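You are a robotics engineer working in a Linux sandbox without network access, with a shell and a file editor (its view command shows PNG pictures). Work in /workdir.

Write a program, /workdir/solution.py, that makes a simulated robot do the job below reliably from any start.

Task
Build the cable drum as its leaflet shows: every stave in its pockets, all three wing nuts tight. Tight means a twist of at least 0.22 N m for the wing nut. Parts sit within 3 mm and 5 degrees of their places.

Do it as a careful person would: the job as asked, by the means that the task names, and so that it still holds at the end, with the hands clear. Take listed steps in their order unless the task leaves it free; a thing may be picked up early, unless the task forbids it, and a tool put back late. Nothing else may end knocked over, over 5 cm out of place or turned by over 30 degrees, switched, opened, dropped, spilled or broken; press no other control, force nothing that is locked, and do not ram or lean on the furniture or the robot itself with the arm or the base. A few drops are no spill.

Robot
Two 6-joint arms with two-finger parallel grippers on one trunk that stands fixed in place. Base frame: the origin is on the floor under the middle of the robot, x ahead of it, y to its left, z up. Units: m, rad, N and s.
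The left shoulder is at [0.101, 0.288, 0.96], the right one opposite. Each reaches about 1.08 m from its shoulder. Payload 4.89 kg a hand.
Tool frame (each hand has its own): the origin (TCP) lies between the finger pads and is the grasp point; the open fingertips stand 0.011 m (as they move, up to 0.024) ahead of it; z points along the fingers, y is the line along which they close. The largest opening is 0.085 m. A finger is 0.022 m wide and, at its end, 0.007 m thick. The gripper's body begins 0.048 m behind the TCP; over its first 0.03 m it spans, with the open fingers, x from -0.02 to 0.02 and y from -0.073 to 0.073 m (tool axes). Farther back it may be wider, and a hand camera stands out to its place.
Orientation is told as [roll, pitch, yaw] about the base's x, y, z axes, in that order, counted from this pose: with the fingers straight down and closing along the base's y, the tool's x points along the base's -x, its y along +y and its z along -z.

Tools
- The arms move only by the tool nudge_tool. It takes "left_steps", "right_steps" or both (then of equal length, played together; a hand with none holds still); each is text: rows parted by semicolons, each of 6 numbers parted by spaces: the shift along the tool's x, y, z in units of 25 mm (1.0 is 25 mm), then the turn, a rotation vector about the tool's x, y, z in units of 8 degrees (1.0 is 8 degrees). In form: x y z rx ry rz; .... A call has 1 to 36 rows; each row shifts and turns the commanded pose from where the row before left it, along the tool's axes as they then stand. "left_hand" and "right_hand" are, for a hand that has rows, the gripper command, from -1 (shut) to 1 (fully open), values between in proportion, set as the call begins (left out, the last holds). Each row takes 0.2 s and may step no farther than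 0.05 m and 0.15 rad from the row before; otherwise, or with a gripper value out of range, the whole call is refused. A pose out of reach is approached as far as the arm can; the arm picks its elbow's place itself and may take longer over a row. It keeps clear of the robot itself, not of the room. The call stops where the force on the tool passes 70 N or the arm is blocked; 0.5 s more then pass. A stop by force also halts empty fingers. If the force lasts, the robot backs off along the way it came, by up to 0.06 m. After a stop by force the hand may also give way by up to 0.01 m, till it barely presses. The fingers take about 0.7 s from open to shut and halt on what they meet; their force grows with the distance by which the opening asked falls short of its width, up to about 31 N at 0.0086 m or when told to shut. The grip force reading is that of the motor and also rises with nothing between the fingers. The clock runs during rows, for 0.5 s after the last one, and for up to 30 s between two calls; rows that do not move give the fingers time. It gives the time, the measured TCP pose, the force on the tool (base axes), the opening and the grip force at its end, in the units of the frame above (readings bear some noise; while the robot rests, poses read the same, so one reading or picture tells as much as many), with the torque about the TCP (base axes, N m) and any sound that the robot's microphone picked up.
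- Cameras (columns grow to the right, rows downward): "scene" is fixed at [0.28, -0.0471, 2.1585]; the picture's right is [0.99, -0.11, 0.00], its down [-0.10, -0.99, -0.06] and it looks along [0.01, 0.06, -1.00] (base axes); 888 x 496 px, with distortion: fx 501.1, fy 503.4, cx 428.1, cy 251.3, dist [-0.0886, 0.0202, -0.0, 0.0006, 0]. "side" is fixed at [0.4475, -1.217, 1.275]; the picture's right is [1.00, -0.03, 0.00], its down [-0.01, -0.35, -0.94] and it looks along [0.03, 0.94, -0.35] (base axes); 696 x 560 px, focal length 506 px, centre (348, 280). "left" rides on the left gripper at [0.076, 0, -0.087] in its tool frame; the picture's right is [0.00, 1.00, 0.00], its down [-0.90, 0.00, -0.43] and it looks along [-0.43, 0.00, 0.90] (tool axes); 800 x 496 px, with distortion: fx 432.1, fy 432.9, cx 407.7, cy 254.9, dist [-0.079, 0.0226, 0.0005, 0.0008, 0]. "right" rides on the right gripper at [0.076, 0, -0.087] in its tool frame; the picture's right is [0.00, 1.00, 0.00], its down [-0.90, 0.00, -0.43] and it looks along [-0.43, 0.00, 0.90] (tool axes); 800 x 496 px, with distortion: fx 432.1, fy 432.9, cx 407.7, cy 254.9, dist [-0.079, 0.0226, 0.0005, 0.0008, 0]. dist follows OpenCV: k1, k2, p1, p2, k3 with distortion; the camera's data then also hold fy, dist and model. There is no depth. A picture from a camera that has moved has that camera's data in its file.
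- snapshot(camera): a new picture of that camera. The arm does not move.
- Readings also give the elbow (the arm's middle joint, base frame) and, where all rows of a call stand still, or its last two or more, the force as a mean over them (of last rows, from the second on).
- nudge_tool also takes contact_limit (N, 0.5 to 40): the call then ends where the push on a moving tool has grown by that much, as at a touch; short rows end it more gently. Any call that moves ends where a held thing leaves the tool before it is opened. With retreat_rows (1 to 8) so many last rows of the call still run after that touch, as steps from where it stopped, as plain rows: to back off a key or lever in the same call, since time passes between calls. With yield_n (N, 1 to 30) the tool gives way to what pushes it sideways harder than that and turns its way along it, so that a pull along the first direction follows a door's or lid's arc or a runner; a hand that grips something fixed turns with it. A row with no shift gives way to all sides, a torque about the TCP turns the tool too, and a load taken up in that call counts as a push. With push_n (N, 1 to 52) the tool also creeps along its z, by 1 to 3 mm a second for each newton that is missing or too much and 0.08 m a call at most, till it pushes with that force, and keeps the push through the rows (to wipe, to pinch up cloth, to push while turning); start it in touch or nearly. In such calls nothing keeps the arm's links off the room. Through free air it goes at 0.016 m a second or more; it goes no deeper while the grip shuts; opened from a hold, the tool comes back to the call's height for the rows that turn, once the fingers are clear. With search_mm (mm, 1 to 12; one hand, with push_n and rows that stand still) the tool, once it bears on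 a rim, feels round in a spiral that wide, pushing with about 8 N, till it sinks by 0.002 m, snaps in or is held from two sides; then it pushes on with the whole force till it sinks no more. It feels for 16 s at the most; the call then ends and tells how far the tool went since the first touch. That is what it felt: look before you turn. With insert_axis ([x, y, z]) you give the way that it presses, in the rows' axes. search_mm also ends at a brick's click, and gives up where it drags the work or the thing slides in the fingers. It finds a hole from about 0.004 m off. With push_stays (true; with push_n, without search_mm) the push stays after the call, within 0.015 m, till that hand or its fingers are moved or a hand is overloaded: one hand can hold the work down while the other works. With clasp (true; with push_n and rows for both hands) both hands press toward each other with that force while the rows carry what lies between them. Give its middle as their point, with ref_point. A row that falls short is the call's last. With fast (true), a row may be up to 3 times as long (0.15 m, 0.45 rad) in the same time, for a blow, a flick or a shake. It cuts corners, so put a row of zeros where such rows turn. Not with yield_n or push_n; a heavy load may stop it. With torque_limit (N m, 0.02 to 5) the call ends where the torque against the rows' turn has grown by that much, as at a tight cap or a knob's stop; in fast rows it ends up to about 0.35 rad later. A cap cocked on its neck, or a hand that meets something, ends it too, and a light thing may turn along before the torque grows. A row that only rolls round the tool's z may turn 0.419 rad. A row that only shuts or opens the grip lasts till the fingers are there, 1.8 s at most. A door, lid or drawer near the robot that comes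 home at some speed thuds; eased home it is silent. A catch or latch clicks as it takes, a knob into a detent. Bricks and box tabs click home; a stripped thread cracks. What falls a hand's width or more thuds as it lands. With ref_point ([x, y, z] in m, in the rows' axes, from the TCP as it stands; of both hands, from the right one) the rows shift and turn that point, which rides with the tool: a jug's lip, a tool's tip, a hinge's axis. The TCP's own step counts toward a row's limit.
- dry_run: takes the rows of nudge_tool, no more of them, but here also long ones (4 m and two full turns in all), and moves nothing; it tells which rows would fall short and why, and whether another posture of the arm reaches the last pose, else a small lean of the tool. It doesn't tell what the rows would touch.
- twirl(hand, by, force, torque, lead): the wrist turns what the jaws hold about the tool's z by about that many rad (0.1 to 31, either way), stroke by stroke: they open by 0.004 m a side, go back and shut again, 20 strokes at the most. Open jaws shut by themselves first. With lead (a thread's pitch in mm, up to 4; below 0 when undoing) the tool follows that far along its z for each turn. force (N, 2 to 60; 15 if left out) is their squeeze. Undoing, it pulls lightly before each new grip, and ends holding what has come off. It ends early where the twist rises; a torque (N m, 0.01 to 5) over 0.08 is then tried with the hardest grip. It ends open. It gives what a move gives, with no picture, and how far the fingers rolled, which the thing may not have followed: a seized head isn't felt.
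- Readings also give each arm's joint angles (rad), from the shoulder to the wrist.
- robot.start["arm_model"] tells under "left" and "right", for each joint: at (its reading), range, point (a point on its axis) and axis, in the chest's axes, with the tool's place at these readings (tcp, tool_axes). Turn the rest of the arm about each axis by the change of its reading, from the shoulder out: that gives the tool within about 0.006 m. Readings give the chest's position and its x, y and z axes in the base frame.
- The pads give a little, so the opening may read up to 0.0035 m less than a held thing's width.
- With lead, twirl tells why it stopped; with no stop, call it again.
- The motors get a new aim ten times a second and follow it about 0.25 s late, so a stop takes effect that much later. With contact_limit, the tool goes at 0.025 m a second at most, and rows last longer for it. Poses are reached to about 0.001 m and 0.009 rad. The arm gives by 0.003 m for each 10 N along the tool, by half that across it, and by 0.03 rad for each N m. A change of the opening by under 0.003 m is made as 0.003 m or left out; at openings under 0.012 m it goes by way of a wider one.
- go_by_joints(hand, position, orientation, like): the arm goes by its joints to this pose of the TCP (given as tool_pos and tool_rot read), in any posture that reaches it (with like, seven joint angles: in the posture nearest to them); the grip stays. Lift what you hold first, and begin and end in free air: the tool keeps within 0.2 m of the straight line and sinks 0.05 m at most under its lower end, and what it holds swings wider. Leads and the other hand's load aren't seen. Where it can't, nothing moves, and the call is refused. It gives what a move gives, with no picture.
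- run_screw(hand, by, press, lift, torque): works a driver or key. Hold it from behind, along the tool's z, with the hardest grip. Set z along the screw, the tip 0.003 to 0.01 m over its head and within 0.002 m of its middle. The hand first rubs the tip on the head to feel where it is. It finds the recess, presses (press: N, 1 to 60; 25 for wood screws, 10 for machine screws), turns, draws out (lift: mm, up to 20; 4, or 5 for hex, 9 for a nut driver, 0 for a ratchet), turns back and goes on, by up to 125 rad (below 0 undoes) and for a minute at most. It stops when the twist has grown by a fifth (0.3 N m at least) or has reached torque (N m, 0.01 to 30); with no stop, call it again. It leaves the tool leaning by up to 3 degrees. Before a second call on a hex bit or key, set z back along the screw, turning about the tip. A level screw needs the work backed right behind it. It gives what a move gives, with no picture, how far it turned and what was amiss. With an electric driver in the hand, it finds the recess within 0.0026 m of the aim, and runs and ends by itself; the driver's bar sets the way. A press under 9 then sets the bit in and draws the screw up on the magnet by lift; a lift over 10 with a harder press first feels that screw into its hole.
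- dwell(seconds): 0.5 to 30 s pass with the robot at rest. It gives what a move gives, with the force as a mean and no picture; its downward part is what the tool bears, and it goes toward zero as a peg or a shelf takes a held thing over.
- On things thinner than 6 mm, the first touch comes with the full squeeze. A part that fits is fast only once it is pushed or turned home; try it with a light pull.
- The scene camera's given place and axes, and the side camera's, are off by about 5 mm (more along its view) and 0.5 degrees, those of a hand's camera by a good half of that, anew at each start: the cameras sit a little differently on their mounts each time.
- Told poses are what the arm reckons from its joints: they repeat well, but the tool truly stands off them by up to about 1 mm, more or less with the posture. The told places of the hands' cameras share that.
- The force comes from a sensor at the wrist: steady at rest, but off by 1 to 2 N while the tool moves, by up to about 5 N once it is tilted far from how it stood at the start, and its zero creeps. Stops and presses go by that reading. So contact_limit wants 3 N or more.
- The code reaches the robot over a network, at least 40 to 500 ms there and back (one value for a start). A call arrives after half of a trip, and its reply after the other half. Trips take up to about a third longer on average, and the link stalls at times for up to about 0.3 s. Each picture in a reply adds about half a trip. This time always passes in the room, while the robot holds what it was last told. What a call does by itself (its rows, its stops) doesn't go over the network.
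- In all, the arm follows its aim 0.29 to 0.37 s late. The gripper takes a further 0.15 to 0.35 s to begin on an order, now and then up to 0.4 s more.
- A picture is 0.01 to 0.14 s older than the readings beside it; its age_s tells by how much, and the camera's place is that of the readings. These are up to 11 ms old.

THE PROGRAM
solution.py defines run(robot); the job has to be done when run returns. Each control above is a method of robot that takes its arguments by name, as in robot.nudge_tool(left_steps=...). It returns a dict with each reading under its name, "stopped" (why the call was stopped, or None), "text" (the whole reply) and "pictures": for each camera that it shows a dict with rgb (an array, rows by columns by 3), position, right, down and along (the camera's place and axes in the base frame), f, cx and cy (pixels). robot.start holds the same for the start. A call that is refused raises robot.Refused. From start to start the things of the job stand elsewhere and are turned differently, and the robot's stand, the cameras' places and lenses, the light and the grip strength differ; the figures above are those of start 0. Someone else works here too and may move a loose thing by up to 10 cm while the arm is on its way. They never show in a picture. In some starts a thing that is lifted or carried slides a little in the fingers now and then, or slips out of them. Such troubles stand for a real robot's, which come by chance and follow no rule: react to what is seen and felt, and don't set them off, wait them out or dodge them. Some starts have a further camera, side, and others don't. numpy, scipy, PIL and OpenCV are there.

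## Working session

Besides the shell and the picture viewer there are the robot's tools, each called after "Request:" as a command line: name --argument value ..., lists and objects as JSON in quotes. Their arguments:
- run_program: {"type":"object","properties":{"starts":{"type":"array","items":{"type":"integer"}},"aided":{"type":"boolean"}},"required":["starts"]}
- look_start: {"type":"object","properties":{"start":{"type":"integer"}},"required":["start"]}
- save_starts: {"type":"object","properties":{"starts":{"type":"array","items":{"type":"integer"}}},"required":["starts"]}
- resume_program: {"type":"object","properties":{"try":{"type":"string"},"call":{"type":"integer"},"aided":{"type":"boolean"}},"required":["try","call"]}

Start 0 reads:
clock: 0.0
left_tool_pos: [0.5314, 0.4278, 1.0568]
left_tool_rot: [0.0, 0.0, 0.0]
left_contact_force: [0.0, 0.0, 0.0]
left_wrist_torque: [0.0, 0.0, 0.0]
left_width: 0.0852
left_finger_force: 0.1
left_joint angles: [-0.305, -0.072, 0.0, 1.862, 1.791, 1.571, -0.304]
left_elbow: [0.033, 0.4039, 1.3839]
right_tool_pos: [0.5386, -0.1556, 1.0489]
right_tool_rot: [0.0, 0.0, 0.0]
right_contact_force: [0.0, 0.0, 0.0]
right_wrist_torque: [0.0, 0.0, 0.0]
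right_width: 0.0852
right_finger_force: 0.0
right_joint angles: [0.257, 0.115, 0.0, 1.691, 1.806, 1.571, 0.258]
right_elbow: [0.1049, -0.4009, 1.3819]
chest position: [-0.0, -0.0001, 0.96]
chest axes: [[1.0, -0.0002, 0.0], [0.0002, 1.0, 0.0], [0.0, 0.0, 1.0]]
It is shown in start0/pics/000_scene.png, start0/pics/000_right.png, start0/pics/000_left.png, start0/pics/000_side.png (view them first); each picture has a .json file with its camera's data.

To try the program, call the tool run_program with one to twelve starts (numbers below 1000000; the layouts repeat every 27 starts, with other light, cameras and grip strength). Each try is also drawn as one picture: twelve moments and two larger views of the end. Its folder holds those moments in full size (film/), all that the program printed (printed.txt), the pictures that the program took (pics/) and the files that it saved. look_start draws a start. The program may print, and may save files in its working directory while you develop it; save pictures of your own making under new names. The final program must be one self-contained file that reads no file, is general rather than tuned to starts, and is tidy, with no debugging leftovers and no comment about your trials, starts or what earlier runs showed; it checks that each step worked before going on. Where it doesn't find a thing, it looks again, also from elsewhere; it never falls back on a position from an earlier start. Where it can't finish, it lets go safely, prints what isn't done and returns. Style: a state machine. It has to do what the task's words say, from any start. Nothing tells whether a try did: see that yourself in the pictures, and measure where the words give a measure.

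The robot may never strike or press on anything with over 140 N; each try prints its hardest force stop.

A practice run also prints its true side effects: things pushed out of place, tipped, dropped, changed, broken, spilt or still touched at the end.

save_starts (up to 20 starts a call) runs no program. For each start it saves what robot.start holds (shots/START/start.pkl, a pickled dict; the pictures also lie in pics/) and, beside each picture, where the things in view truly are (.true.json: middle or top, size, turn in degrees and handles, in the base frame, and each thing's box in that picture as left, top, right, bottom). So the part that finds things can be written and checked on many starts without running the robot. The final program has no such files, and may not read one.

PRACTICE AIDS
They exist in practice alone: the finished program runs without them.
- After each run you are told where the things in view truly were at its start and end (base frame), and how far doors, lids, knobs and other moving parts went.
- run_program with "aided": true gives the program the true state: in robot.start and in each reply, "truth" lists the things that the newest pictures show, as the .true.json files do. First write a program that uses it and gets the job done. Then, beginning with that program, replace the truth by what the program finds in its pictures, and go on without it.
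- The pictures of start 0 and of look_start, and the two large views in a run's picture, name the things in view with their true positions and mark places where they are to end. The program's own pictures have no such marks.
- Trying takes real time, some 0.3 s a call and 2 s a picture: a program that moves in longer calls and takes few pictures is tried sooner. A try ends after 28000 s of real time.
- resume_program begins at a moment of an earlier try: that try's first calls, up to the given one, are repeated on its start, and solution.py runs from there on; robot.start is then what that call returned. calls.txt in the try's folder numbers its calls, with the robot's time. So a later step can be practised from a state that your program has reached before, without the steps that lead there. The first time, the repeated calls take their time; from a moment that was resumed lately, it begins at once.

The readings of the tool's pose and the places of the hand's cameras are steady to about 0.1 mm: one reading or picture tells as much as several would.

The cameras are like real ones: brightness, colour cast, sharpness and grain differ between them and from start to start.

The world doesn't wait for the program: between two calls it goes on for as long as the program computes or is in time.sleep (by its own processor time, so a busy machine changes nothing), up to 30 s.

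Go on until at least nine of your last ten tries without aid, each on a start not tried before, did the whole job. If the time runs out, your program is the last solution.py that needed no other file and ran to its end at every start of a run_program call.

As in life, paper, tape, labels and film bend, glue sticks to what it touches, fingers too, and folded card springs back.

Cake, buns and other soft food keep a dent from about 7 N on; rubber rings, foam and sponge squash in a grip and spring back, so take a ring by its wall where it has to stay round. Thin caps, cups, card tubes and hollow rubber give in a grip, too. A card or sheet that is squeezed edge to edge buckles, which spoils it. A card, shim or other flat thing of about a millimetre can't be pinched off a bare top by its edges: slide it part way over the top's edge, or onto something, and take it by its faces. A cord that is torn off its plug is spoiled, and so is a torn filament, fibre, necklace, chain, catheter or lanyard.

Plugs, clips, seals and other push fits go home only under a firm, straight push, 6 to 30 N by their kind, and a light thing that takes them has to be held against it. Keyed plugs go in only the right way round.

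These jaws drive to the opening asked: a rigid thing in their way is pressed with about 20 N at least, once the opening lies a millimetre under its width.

```bash
cd /workdir; ls -laR . | head -50; for f in start0/pics/*.json; do echo $f; cat $f; echo; done; nproc; free -g; python3 -c "import cv2, scipy, numpy; print(cv2.__version__, scipy.__version__, numpy.__version__)"
```

```text
.:
total 16
drwxr-xr-x  4 agent agent 4096 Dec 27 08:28 .
drwxr-xr-x 22 root  root  4096 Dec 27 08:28 ..
drwxr-xr-x  2 agent agent 4096 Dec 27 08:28 pics
drwxr-xr-x  3 agent agent 4096 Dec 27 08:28 start0

./pics:
total 8
drwxr-xr-x 2 agent agent 4096 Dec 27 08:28 .
drwxr-xr-x 4 agent agent 4096 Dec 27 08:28 ..

./start0:
total 12
drwxr-xr-x 3 agent agent 4096 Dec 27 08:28 .
drwxr-xr-x 4 agent agent 4096 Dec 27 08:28 ..
drwxr-xr-x 2 agent agent 4096 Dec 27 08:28 pics

./start0/pics:
total 2164
drwxr-xr-x 2 agent agent   4096 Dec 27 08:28 .
drwxr-xr-x 3 agent agent   4096 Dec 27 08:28 ..
-rw-r--r-- 1 agent agent    272 Jan  1  1970 000_left.json
-rw-r--r-- 1 agent agent 567596 Jan  1  1970 000_left.png
-rw-r--r-- 1 agent agent    274 Jan  1  1970 000_right.json
-rw-r--r-- 1 agent agent 454027 Jan  1  1970 000_right.png
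-rw-r--r-- 1 agent agent    273 Jan  1  1970 000_scene.json
-rw-r--r-- 1 agent agent 562058 Jan  1  1970 000_scene.png
-rw-r--r-- 1 agent agent    196 Jan  1  1970 000_side.json
-rw-r--r-- 1 agent agent 600526 Jan  1  1970 000_side.png
start0/pics/000_left.json
{"position": [0.4546, 0.4287, 1.1428], "right": [-0.0021, 1.0, 0.0025], "down": [0.9025, 0.0008, 0.4306], "along": [0.4306, 0.0031, -0.9025], "f": 432.1, "cx": 407.7, "cy": 254.9, "fy": 432.9, "dist": [-0.079, 0.0226, 0.0005, 0.0008, 0], "model": "radial", "age_s": 0.028}
start0/pics/000_right.json
{"position": [0.4626, -0.1556, 1.1356], "right": [-0.0007, 1.0, 0.0025], "down": [0.9025, -0.0004, 0.4306], "along": [0.4306, 0.0026, -0.9025], "f": 432.1, "cx": 407.7, "cy": 254.9, "fy": 432.9, "dist": [-0.079, 0.0226, 0.0005, 0.0008, 0], "model": "radial", "age_s": 0.015}
start0/pics/000_scene.json
{"position": [0.28, -0.0471, 2.1585], "right": [0.9945, -0.1051, 0.0], "down": [-0.1049, -0.9926, -0.0615], "along": [0.0065, 0.0611, -0.9981], "f": 501.1, "cx": 428.1, "cy": 251.3, "fy": 503.4, "dist": [-0.0886, 0.0202, -0.0, 0.0006, 0], "model": "radial", "age_s": 0.079}
start0/pics/000_side.json
{"position": [0.4475, -1.217, 1.275], "right": [0.9996, -0.0268, 0.0], "down": [-0.0093, -0.347, -0.9378], "along": [0.0251, 0.9375, -0.3471], "f": 505.5, "cx": 348.0, "cy": 280.0, "age_s": 0.058}
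2
               total        used        free      shared  buff/cache   available
Mem:               3           0           3           0           0           3
Swap:              0           0           0
4.12.0 1.16.1 2.3.5
```

View /workdir/start0/pics/000_scene.png

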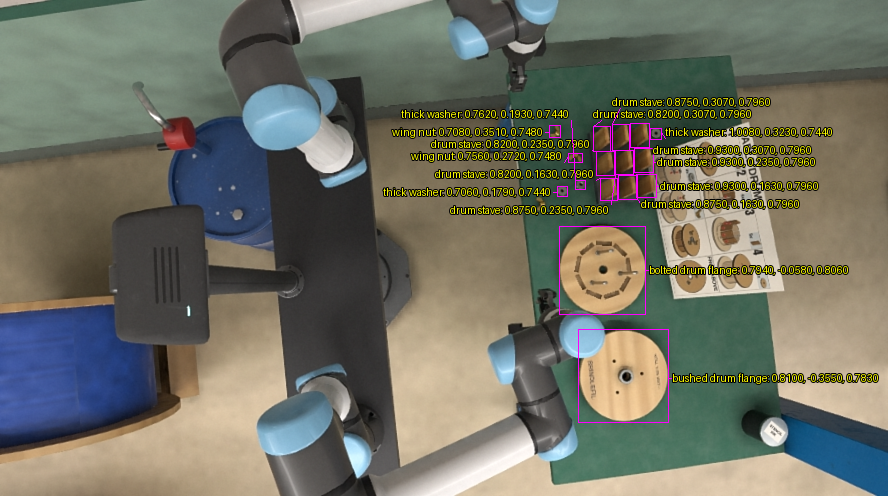

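View /workdir/start0/pics/000_right.png

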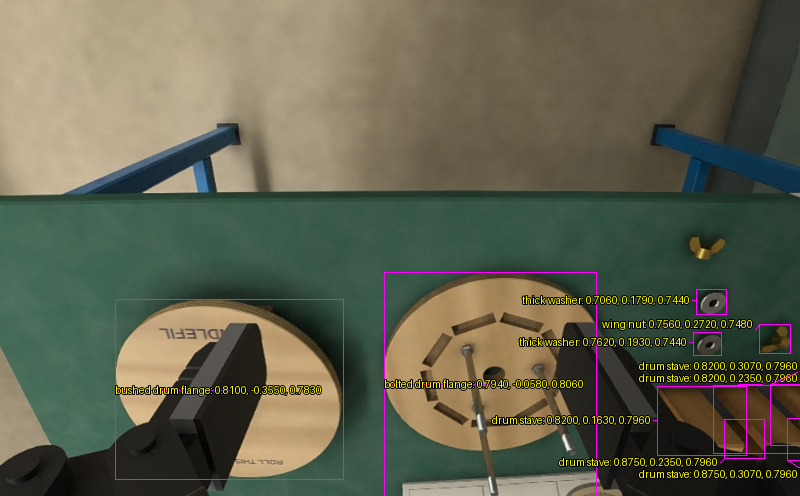

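View /workdir/start0/pics/000_left.png

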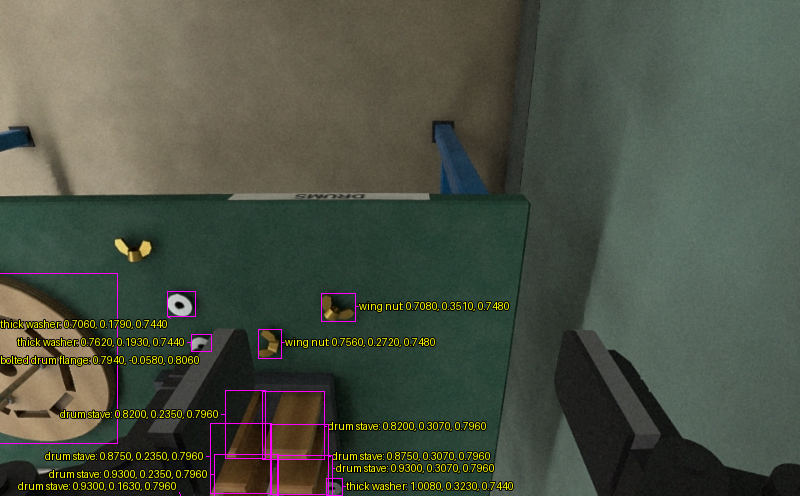

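View /workdir/start0/pics/000_side.png

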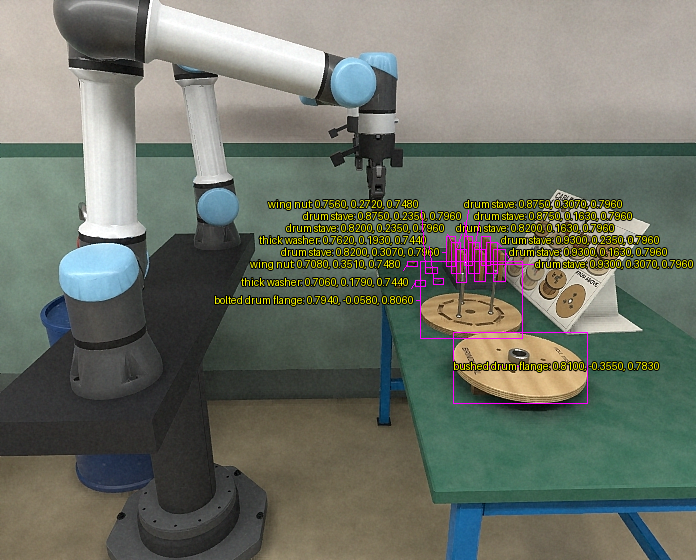

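Request:
save_starts --starts '[0,1,2,3,4,5,6,7,8,9,10,11,12,13,14,15,16,17,18,19]'

```text
shots/0: start.pkl, pics/000_scene.true.json, pics/000_right.true.json, pics/000_left.true.json, pics/000_side.true.json
shots/1: start.pkl, pics/000_scene.true.json, pics/000_right.true.json, pics/000_left.true.json, pics/000_side.true.json
shots/2: start.pkl, pics/000_scene.true.json, pics/000_right.true.json, pics/000_left.true.json, pics/000_side.true.json
shots/3: start.pkl, pics/000_scene.true.json, pics/000_right.true.json, pics/000_left.true.json, pics/000_side.true.json
shots/4: start.pkl, pics/000_scene.true.json, pics/000_right.true.json, pics/000_left.true.json, pics/000_side.true.json
shots/5: start.pkl, pics/000_scene.true.json, pics/000_right.true.json, pics/000_left.true.json, pics/000_side.true.json
shots/6: start.pkl, pics/000_scene.true.json, pics/000_right.true.json, pics/000_left.true.json, pics/000_side.true.json
shots/7: start.pkl, pics/000_scene.true.json, pics/000_right.true.json, pics/000_left.true.json, pics/000_side.true.json
shots/8: start.pkl, pics/000_scene.true.json, pics/000_right.true.json, pics/000_left.true.json, pics/000_side.true.json
shots/9: start.pkl, pics/000_scene.true.json, pics/000_right.true.json, pics/000_left.true.json, pics/000_side.true.json
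shots/10: start.pkl, pics/000_scene.true.json, pics/000_right.true.json, pics/000_left.true.json, pics/000_side.true.json
shots/11: start.pkl, pics/000_scene.true.json, pics/000_right.true.json, pics/000_left.true.json, pics/000_side.true.json
shots/12: start.pkl, pics/000_scene.true.json, pics/000_right.true.json, pics/000_left.true.json, pics/000_side.true.json
shots/13: start.pkl, pics/000_scene.true.json, pics/000_right.true.json, pics/000_left.true.json, pics/000_side.true.json
shots/14: start.pkl, pics/000_scene.true.json, pics/000_right.true.json, pics/000_left.true.json, pics/000_side.true.json
shots/15: start.pkl, pics/000_scene.true.json, pics/000_right.true.json, pics/000_left.true.json, pics/000_side.true.json
shots/16: start.pkl, pics/000_scene.true.json, pics/000_right.true.json, pics/000_left.true.json, pics/000_side.true.json
shots/17: start.pkl, pics/000_scene.true.json, pics/000_right.true.json, pics/000_left.true.json, pics/000_side.true.json
shots/18: start.pkl, pics/000_scene.true.json, pics/000_right.true.json, pics/000_left.true.json, pics/000_side.true.json
shots/19: start.pkl, pics/000_scene.true.json, pics/000_right.true.json, pics/000_left.true.json, pics/000_side.true.json
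```

Request:
save_starts --starts '[20,21,22,23,24,25,26,27,28,54]'

```text
shots/20: start.pkl, pics/000_scene.true.json, pics/000_right.true.json, pics/000_left.true.json, pics/000_side.true.json
shots/21: start.pkl, pics/000_scene.true.json, pics/000_right.true.json, pics/000_left.true.json, pics/000_side.true.json
shots/22: start.pkl, pics/000_scene.true.json, pics/000_right.true.json, pics/000_left.true.json, pics/000_side.true.json
shots/23: start.pkl, pics/000_scene.true.json, pics/000_right.true.json, pics/000_left.true.json, pics/000_side.true.json
shots/24: start.pkl, pics/000_scene.true.json, pics/000_right.true.json, pics/000_left.true.json, pics/000_side.true.json
shots/25: start.pkl, pics/000_scene.true.json, pics/000_right.true.json, pics/000_left.true.json, pics/000_side.true.json
shots/26: start.pkl, pics/000_scene.true.json, pics/000_right.true.json, pics/000_left.true.json, pics/000_side.true.json
shots/27: start.pkl, pics/000_scene.true.json, pics/000_right.true.json, pics/000_left.true.json, pics/000_side.true.json
shots/28: start.pkl, pics/000_scene.true.json, pics/000_right.true.json, pics/000_left.true.json, pics/000_side.true.json
shots/54: start.pkl, pics/000_scene.true.json, pics/000_right.true.json, pics/000_left.true.json, pics/000_side.true.json
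```

```bash
cd /workdir; ls shots/0 shots/0/pics shots/1/pics; cat shots/0/pics/000_scene.true.json; echo; python3 -c "
import pickle
d=pickle.load(open('shots/0/start.pkl','rb'))
for k,v in d.items():
    if k=='pictures':
        for c,p in v.items(): print(c,{a:(b if a!='rgb' else b.shape) for a,b in p.items()})
    else: print(k,repr(v))
"
```

```text
shots/0:
pics
start.pkl

shots/0/pics:
000_left.json
000_left.png
000_left.true.json
000_right.json
000_right.png
000_right.true.json
000_scene.json
000_scene.png
000_scene.true.json
000_side.json
000_side.png
000_side.true.json

shots/1/pics:
000_left.json
000_left.png
000_left.true.json
000_right.json
000_right.png
000_right.true.json
000_scene.json
000_scene.png
000_scene.true.json
000_side.json
000_side.png
000_side.true.json
{"time_s": 0.0, "things": [{"name": "bolted drum flange", "centre": [0.794, -0.058, 0.806], "size": [0.25, 0.25, 0.132], "yaw": 12.0, "tilt": 0, "foot_top_z": [0.74, 0.872], "box": [559, 226, 645, 314]}, {"name": "bushed drum flange", "centre": [0.81, -0.355, 0.783], "size": [0.25, 0.25, 0.031], "yaw": -90.0, "tilt": 0, "foot_top_z": [0.768, 0.799], "box": [578, 329, 668, 422]}, {"name": "drum stave", "centre": [0.82, 0.163, 0.796], "size": [0.046, 0.012, 0.1], "yaw": -90.0, "tilt": 0, "foot_top_z": [0.746, 0.846], "box": [600, 178, 617, 200]}, {"name": "drum stave", "centre": [0.82, 0.235, 0.796], "size": [0.046, 0.012, 0.1], "yaw": -90.0, "tilt": 0, "foot_top_z": [0.746, 0.846], "box": [596, 151, 614, 175]}, {"name": "drum stave", "centre": [0.82, 0.307, 0.796], "size": [0.046, 0.012, 0.1], "yaw": -90.0, "tilt": 0, "foot_top_z": [0.746, 0.846], "box": [593, 126, 610, 151]}, {"name": "drum stave", "centre": [0.875, 0.163, 0.796], "size": [0.046, 0.012, 0.1], "yaw": -90.0, "tilt": 0, "foot_top_z":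 [0.746, 0.846], "box": [618, 175, 637, 199]}, {"name": "drum stave", "centre": [0.875, 0.235, 0.796], "size": [0.046, 0.012, 0.1], "yaw": -90.0, "tilt": 0, "foot_top_z": [0.746, 0.846], "box": [615, 150, 633, 174]}, {"name": "drum stave", "centre": [0.875, 0.307, 0.796], "size": [0.046, 0.012, 0.1], "yaw": -90.0, "tilt": 0, "foot_top_z": [0.746, 0.846], "box": [612, 124, 629, 150]}, {"name": "drum stave", "centre": [0.93, 0.163, 0.796], "size": [0.046, 0.012, 0.1], "yaw": -90.0, "tilt": 0, "foot_top_z": [0.746, 0.846], "box": [636, 174, 656, 197]}, {"name": "drum stave", "centre": [0.93, 0.235, 0.796], "size": [0.046, 0.012, 0.1], "yaw": -90.0, "tilt": 0, "foot_top_z": [0.746, 0.846], "box": [634, 148, 653, 172]}, {"name": "drum stave", "centre": [0.93, 0.307, 0.796], "size": [0.046, 0.012, 0.1], "yaw": -90.0, "tilt": 0, "foot_top_z": [0.746, 0.846], "box": [630, 123, 649, 147]}, {"name": "thick washer", "centre": [0.706, 0.179, 0.744], "size": [0.028, 0.028, 0.008], "yaw": -144.0, "tilt": 0, "foot_top_z": [0.74, 0.748], "box": [557, 186, 567, 196]}, {"name": "thick washer", "centre": [0.762, 0.193, 0.744], "size": [0.028, 0.028, 0.008], "yaw": 95.0, "tilt": 0, "foot_top_z": [0.74, 0.748], "box": [575, 180, 585, 189]}, {"name": "thick washer", "centre": [1.008, 0.323, 0.744], "size": [0.028, 0.028, 0.008], "yaw": -87.0, "tilt": 0, "foot_top_z": [0.74, 0.748], "box": [650, 128, 661, 139]}, {"name": "wing nut", "centre": [0.756, 0.272, 0.748], "size": [0.038, 0.016, 0.021], "yaw": -17.0, "tilt": 90, "foot_top_z": [0.74, 0.756], "box": [568, 153, 582, 162]}, {"name": "wing nut", "centre": [0.708, 0.351, 0.748], "size": [0.038, 0.016, 0.021], "yaw": -126.0, "tilt": 90, "foot_top_z": [0.74, 0.756], "box": [549, 125, 560, 137]}]}
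stopped None
text 'clock: 0.0\nleft_tool_pos: [0.5314, 0.4278, 1.0568]\nleft_tool_rot: [0.0, 0.0, 0.0]\nleft_contact_force: [0.0, 0.0, 0.0]\nleft_wrist_torque: [0.0, 0.0, 0.0]\nleft_width: 0.0852\nleft_finger_force: 0.1\nleft_joint angles: [-0.305, -0.072, 0.0, 1.862, 1.791, 1.571, -0.304]\nleft_elbow: [0.033, 0.4039, 1.3839]\nright_tool_pos: [0.5386, -0.1556, 1.0489]\nright_tool_rot: [0.0, 0.0, 0.0]\nright_contact_force: [0.0, 0.0, 0.0]\nright_wrist_torque: [0.0, 0.0, 0.0]\nright_width: 0.0852\nright_finger_force: 0.0\nright_joint angles: [0.257, 0.115, 0.0, 1.691, 1.806, 1.571, 0.258]\nright_elbow: [0.1049, -0.4009, 1.3819]\nchest position: [-0.0, -0.0001, 0.96]\nchest axes: [[1.0, -0.0002, 0.0], [0.0002, 1.0, 0.0], [0.0, 0.0, 1.0]]'
clock 0.0
left_tool_pos [0.5314, 0.4278, 1.0568]
left_tool_rot [0.0, 0.0, 0.0]
left_contact_force [0.0, 0.0, 0.0]
left_wrist_torque [0.0, 0.0, 0.0]
left_width 0.0852
left_finger_force 0.1
left_joint angles [-0.305, -0.072, 0.0, 1.862, 1.791, 1.571, -0.304]
left_elbow [0.033, 0.4039, 1.3839]
right_tool_pos [0.5386, -0.1556, 1.0489]
right_tool_rot [0.0, 0.0, 0.0]
right_contact_force [0.0, 0.0, 0.0]
right_wrist_torque [0.0, 0.0, 0.0]
right_width 0.0852
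right_finger_force 0.0
right_joint angles [0.257, 0.115, 0.0, 1.691, 1.806, 1.571, 0.258]
right_elbow [0.1049, -0.4009, 1.3819]
chest position [-0.0, -0.0001, 0.96]
chest axes [[1.0, -0.0002, 0.0], [0.0002, 1.0, 0.0], [0.0, 0.0, 1.0]]
scene {'position': array([ 0.28  , -0.0471,  2.1585]), 'right': array([ 0.9945, -0.1051,  0.    ]), 'down': array([-0.1049, -0.9926, -0.0615]), 'along': array([ 0.0065,  0.0611, -0.9981]), 'f': 501.1, 'cx': 428.1, 'cy': 251.3, 'fy': 503.4, 'dist': array([-0.0886,  0.0202, -0.    ,  0.0006,  0.    ]), 'model': 'radial', 'age_s': 0.079, 'rgb': (496, 888, 3)}
right {'position': array([ 0.4626, -0.1556,  1.1356]), 'right': array([-7.0e-04,  1.0e+00,  2.5e-03]), 'down': array([ 9.025e-01, -4.000e-04,  4.306e-01]), 'along': array([ 0.4306,  0.0026, -0.9025]), 'f': 432.1, 'cx': 407.7, 'cy': 254.9, 'fy': 432.9, 'dist': array([-0.079 ,  0.0226,  0.0005,  0.0008,  0.    ]), 'model': 'radial', 'age_s': 0.015, 'rgb': (496, 800, 3)}
left {'position': array([0.4546, 0.4287, 1.1428]), 'right': array([-0.0021,  1.    ,  0.0025]), 'down': array([9.025e-01, 8.000e-04, 4.306e-01]), 'along': array([ 0.4306,  0.0031, -0.9025]), 'f': 432.1, 'cx': 407.7, 'cy': 254.9, 'fy': 432.9, 'dist': array([-0.079 ,  0.0226,  0.0005,  0.0008,  0.    ]), 'model': 'radial', 'age_s': 0.028, 'rgb': (496, 800, 3)}
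side {'position': array([ 0.4475, -1.217 ,  1.275 ]), 'right': array([ 0.9996, -0.0268,  0.    ]), 'down': array([-0.0093, -0.347 , -0.9378]), 'along': array([ 0.0251,  0.9375, -0.3471]), 'f': 505.5, 'cx': 348.0, 'cy': 280.0, 'age_s': 0.058, 'rgb': (560, 696, 3)}
arm_model {'left': {'at': [-0.30473, -0.07243, 0.0, 1.86244, 1.79071, 1.57132, -0.30369], 'range': [[-2.96706, 2.96706], [-1.65806, 1.95477], [0.0, 0.0], [0.03491, 2.86234], [-1.15192, 4.76475], [-2.96706, 2.96706], [-3.05433, 3.05433]], 'point': [[0.06, 0.42, 0.0], [0.1014, 0.2884, 0.0], [0.1014, 0.2884, 0.0], [0.0328, 0.4041, 0.4239], [0.3978, 0.5189, 0.3386], [0.4359, 0.3977, 0.3386], [0.5313, 0.4278, 0.2386]], 'axis': [[0.0, 0.0, -1.0], [-0.3, 0.9539, 0.0], [0.0, 0.0, 0.0], [-0.3, 0.9539, 0.0], [0.3, -0.9539, 0.0], [0.9539, 0.3, 0.0005], [-0.0003, -0.0007, 1.0]], 'slides': [False, False, False, False, False, False, False], 'tcp': [0.5313, 0.4279, 0.0966], 'tool_axes': [[-1.0, -0.001, -0.0003], [-0.001, 1.0, 0.0007], [0.0003, 0.0007, -1.0]]}, 'right': {'at': [0.25744, 0.11519, 0.0, 1.6907, 1.80624, 1.57045, 0.25796], 'range': [[-2.96706, 2.96706], [-1.65806, 1.95477], [0.0, 0.0], [0.03491, 2.86234], [-1.15192, 4.76475], [-2.96706, 2.96706], [-3.05433, 3.05433]], 'point': [[0.06, -0.42, 0.0], [0.0249, -0.2865, 0.0], [0.0249, -0.2865, 0.0], [0.1055, -0.4008, 0.4222], [0.4741, -0.3038, 0.3309], [0.4418, -0.1809, 0.3309], [0.5385, -0.1554, 0.2309]], 'axis': [[0.0, 0.0, 1.0], [-0.2546, 0.9671, 0.0], [0.0, 0.0, 0.0], [-0.2546, 0.9671, 0.0], [0.2546, -0.9671, 0.0], [-0.9671, -0.2546, -0.0004], [0.0003, 0.0004, -1.0]], 'slides': [False, False, False, False, False, False, False], 'tcp': [0.5386, -0.1554, 0.0889], 'tool_axes': [[-1.0, 0.0005, -0.0003], [0.0005, 1.0, 0.0004], [0.0003, 0.0004, -1.0]]}}
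```

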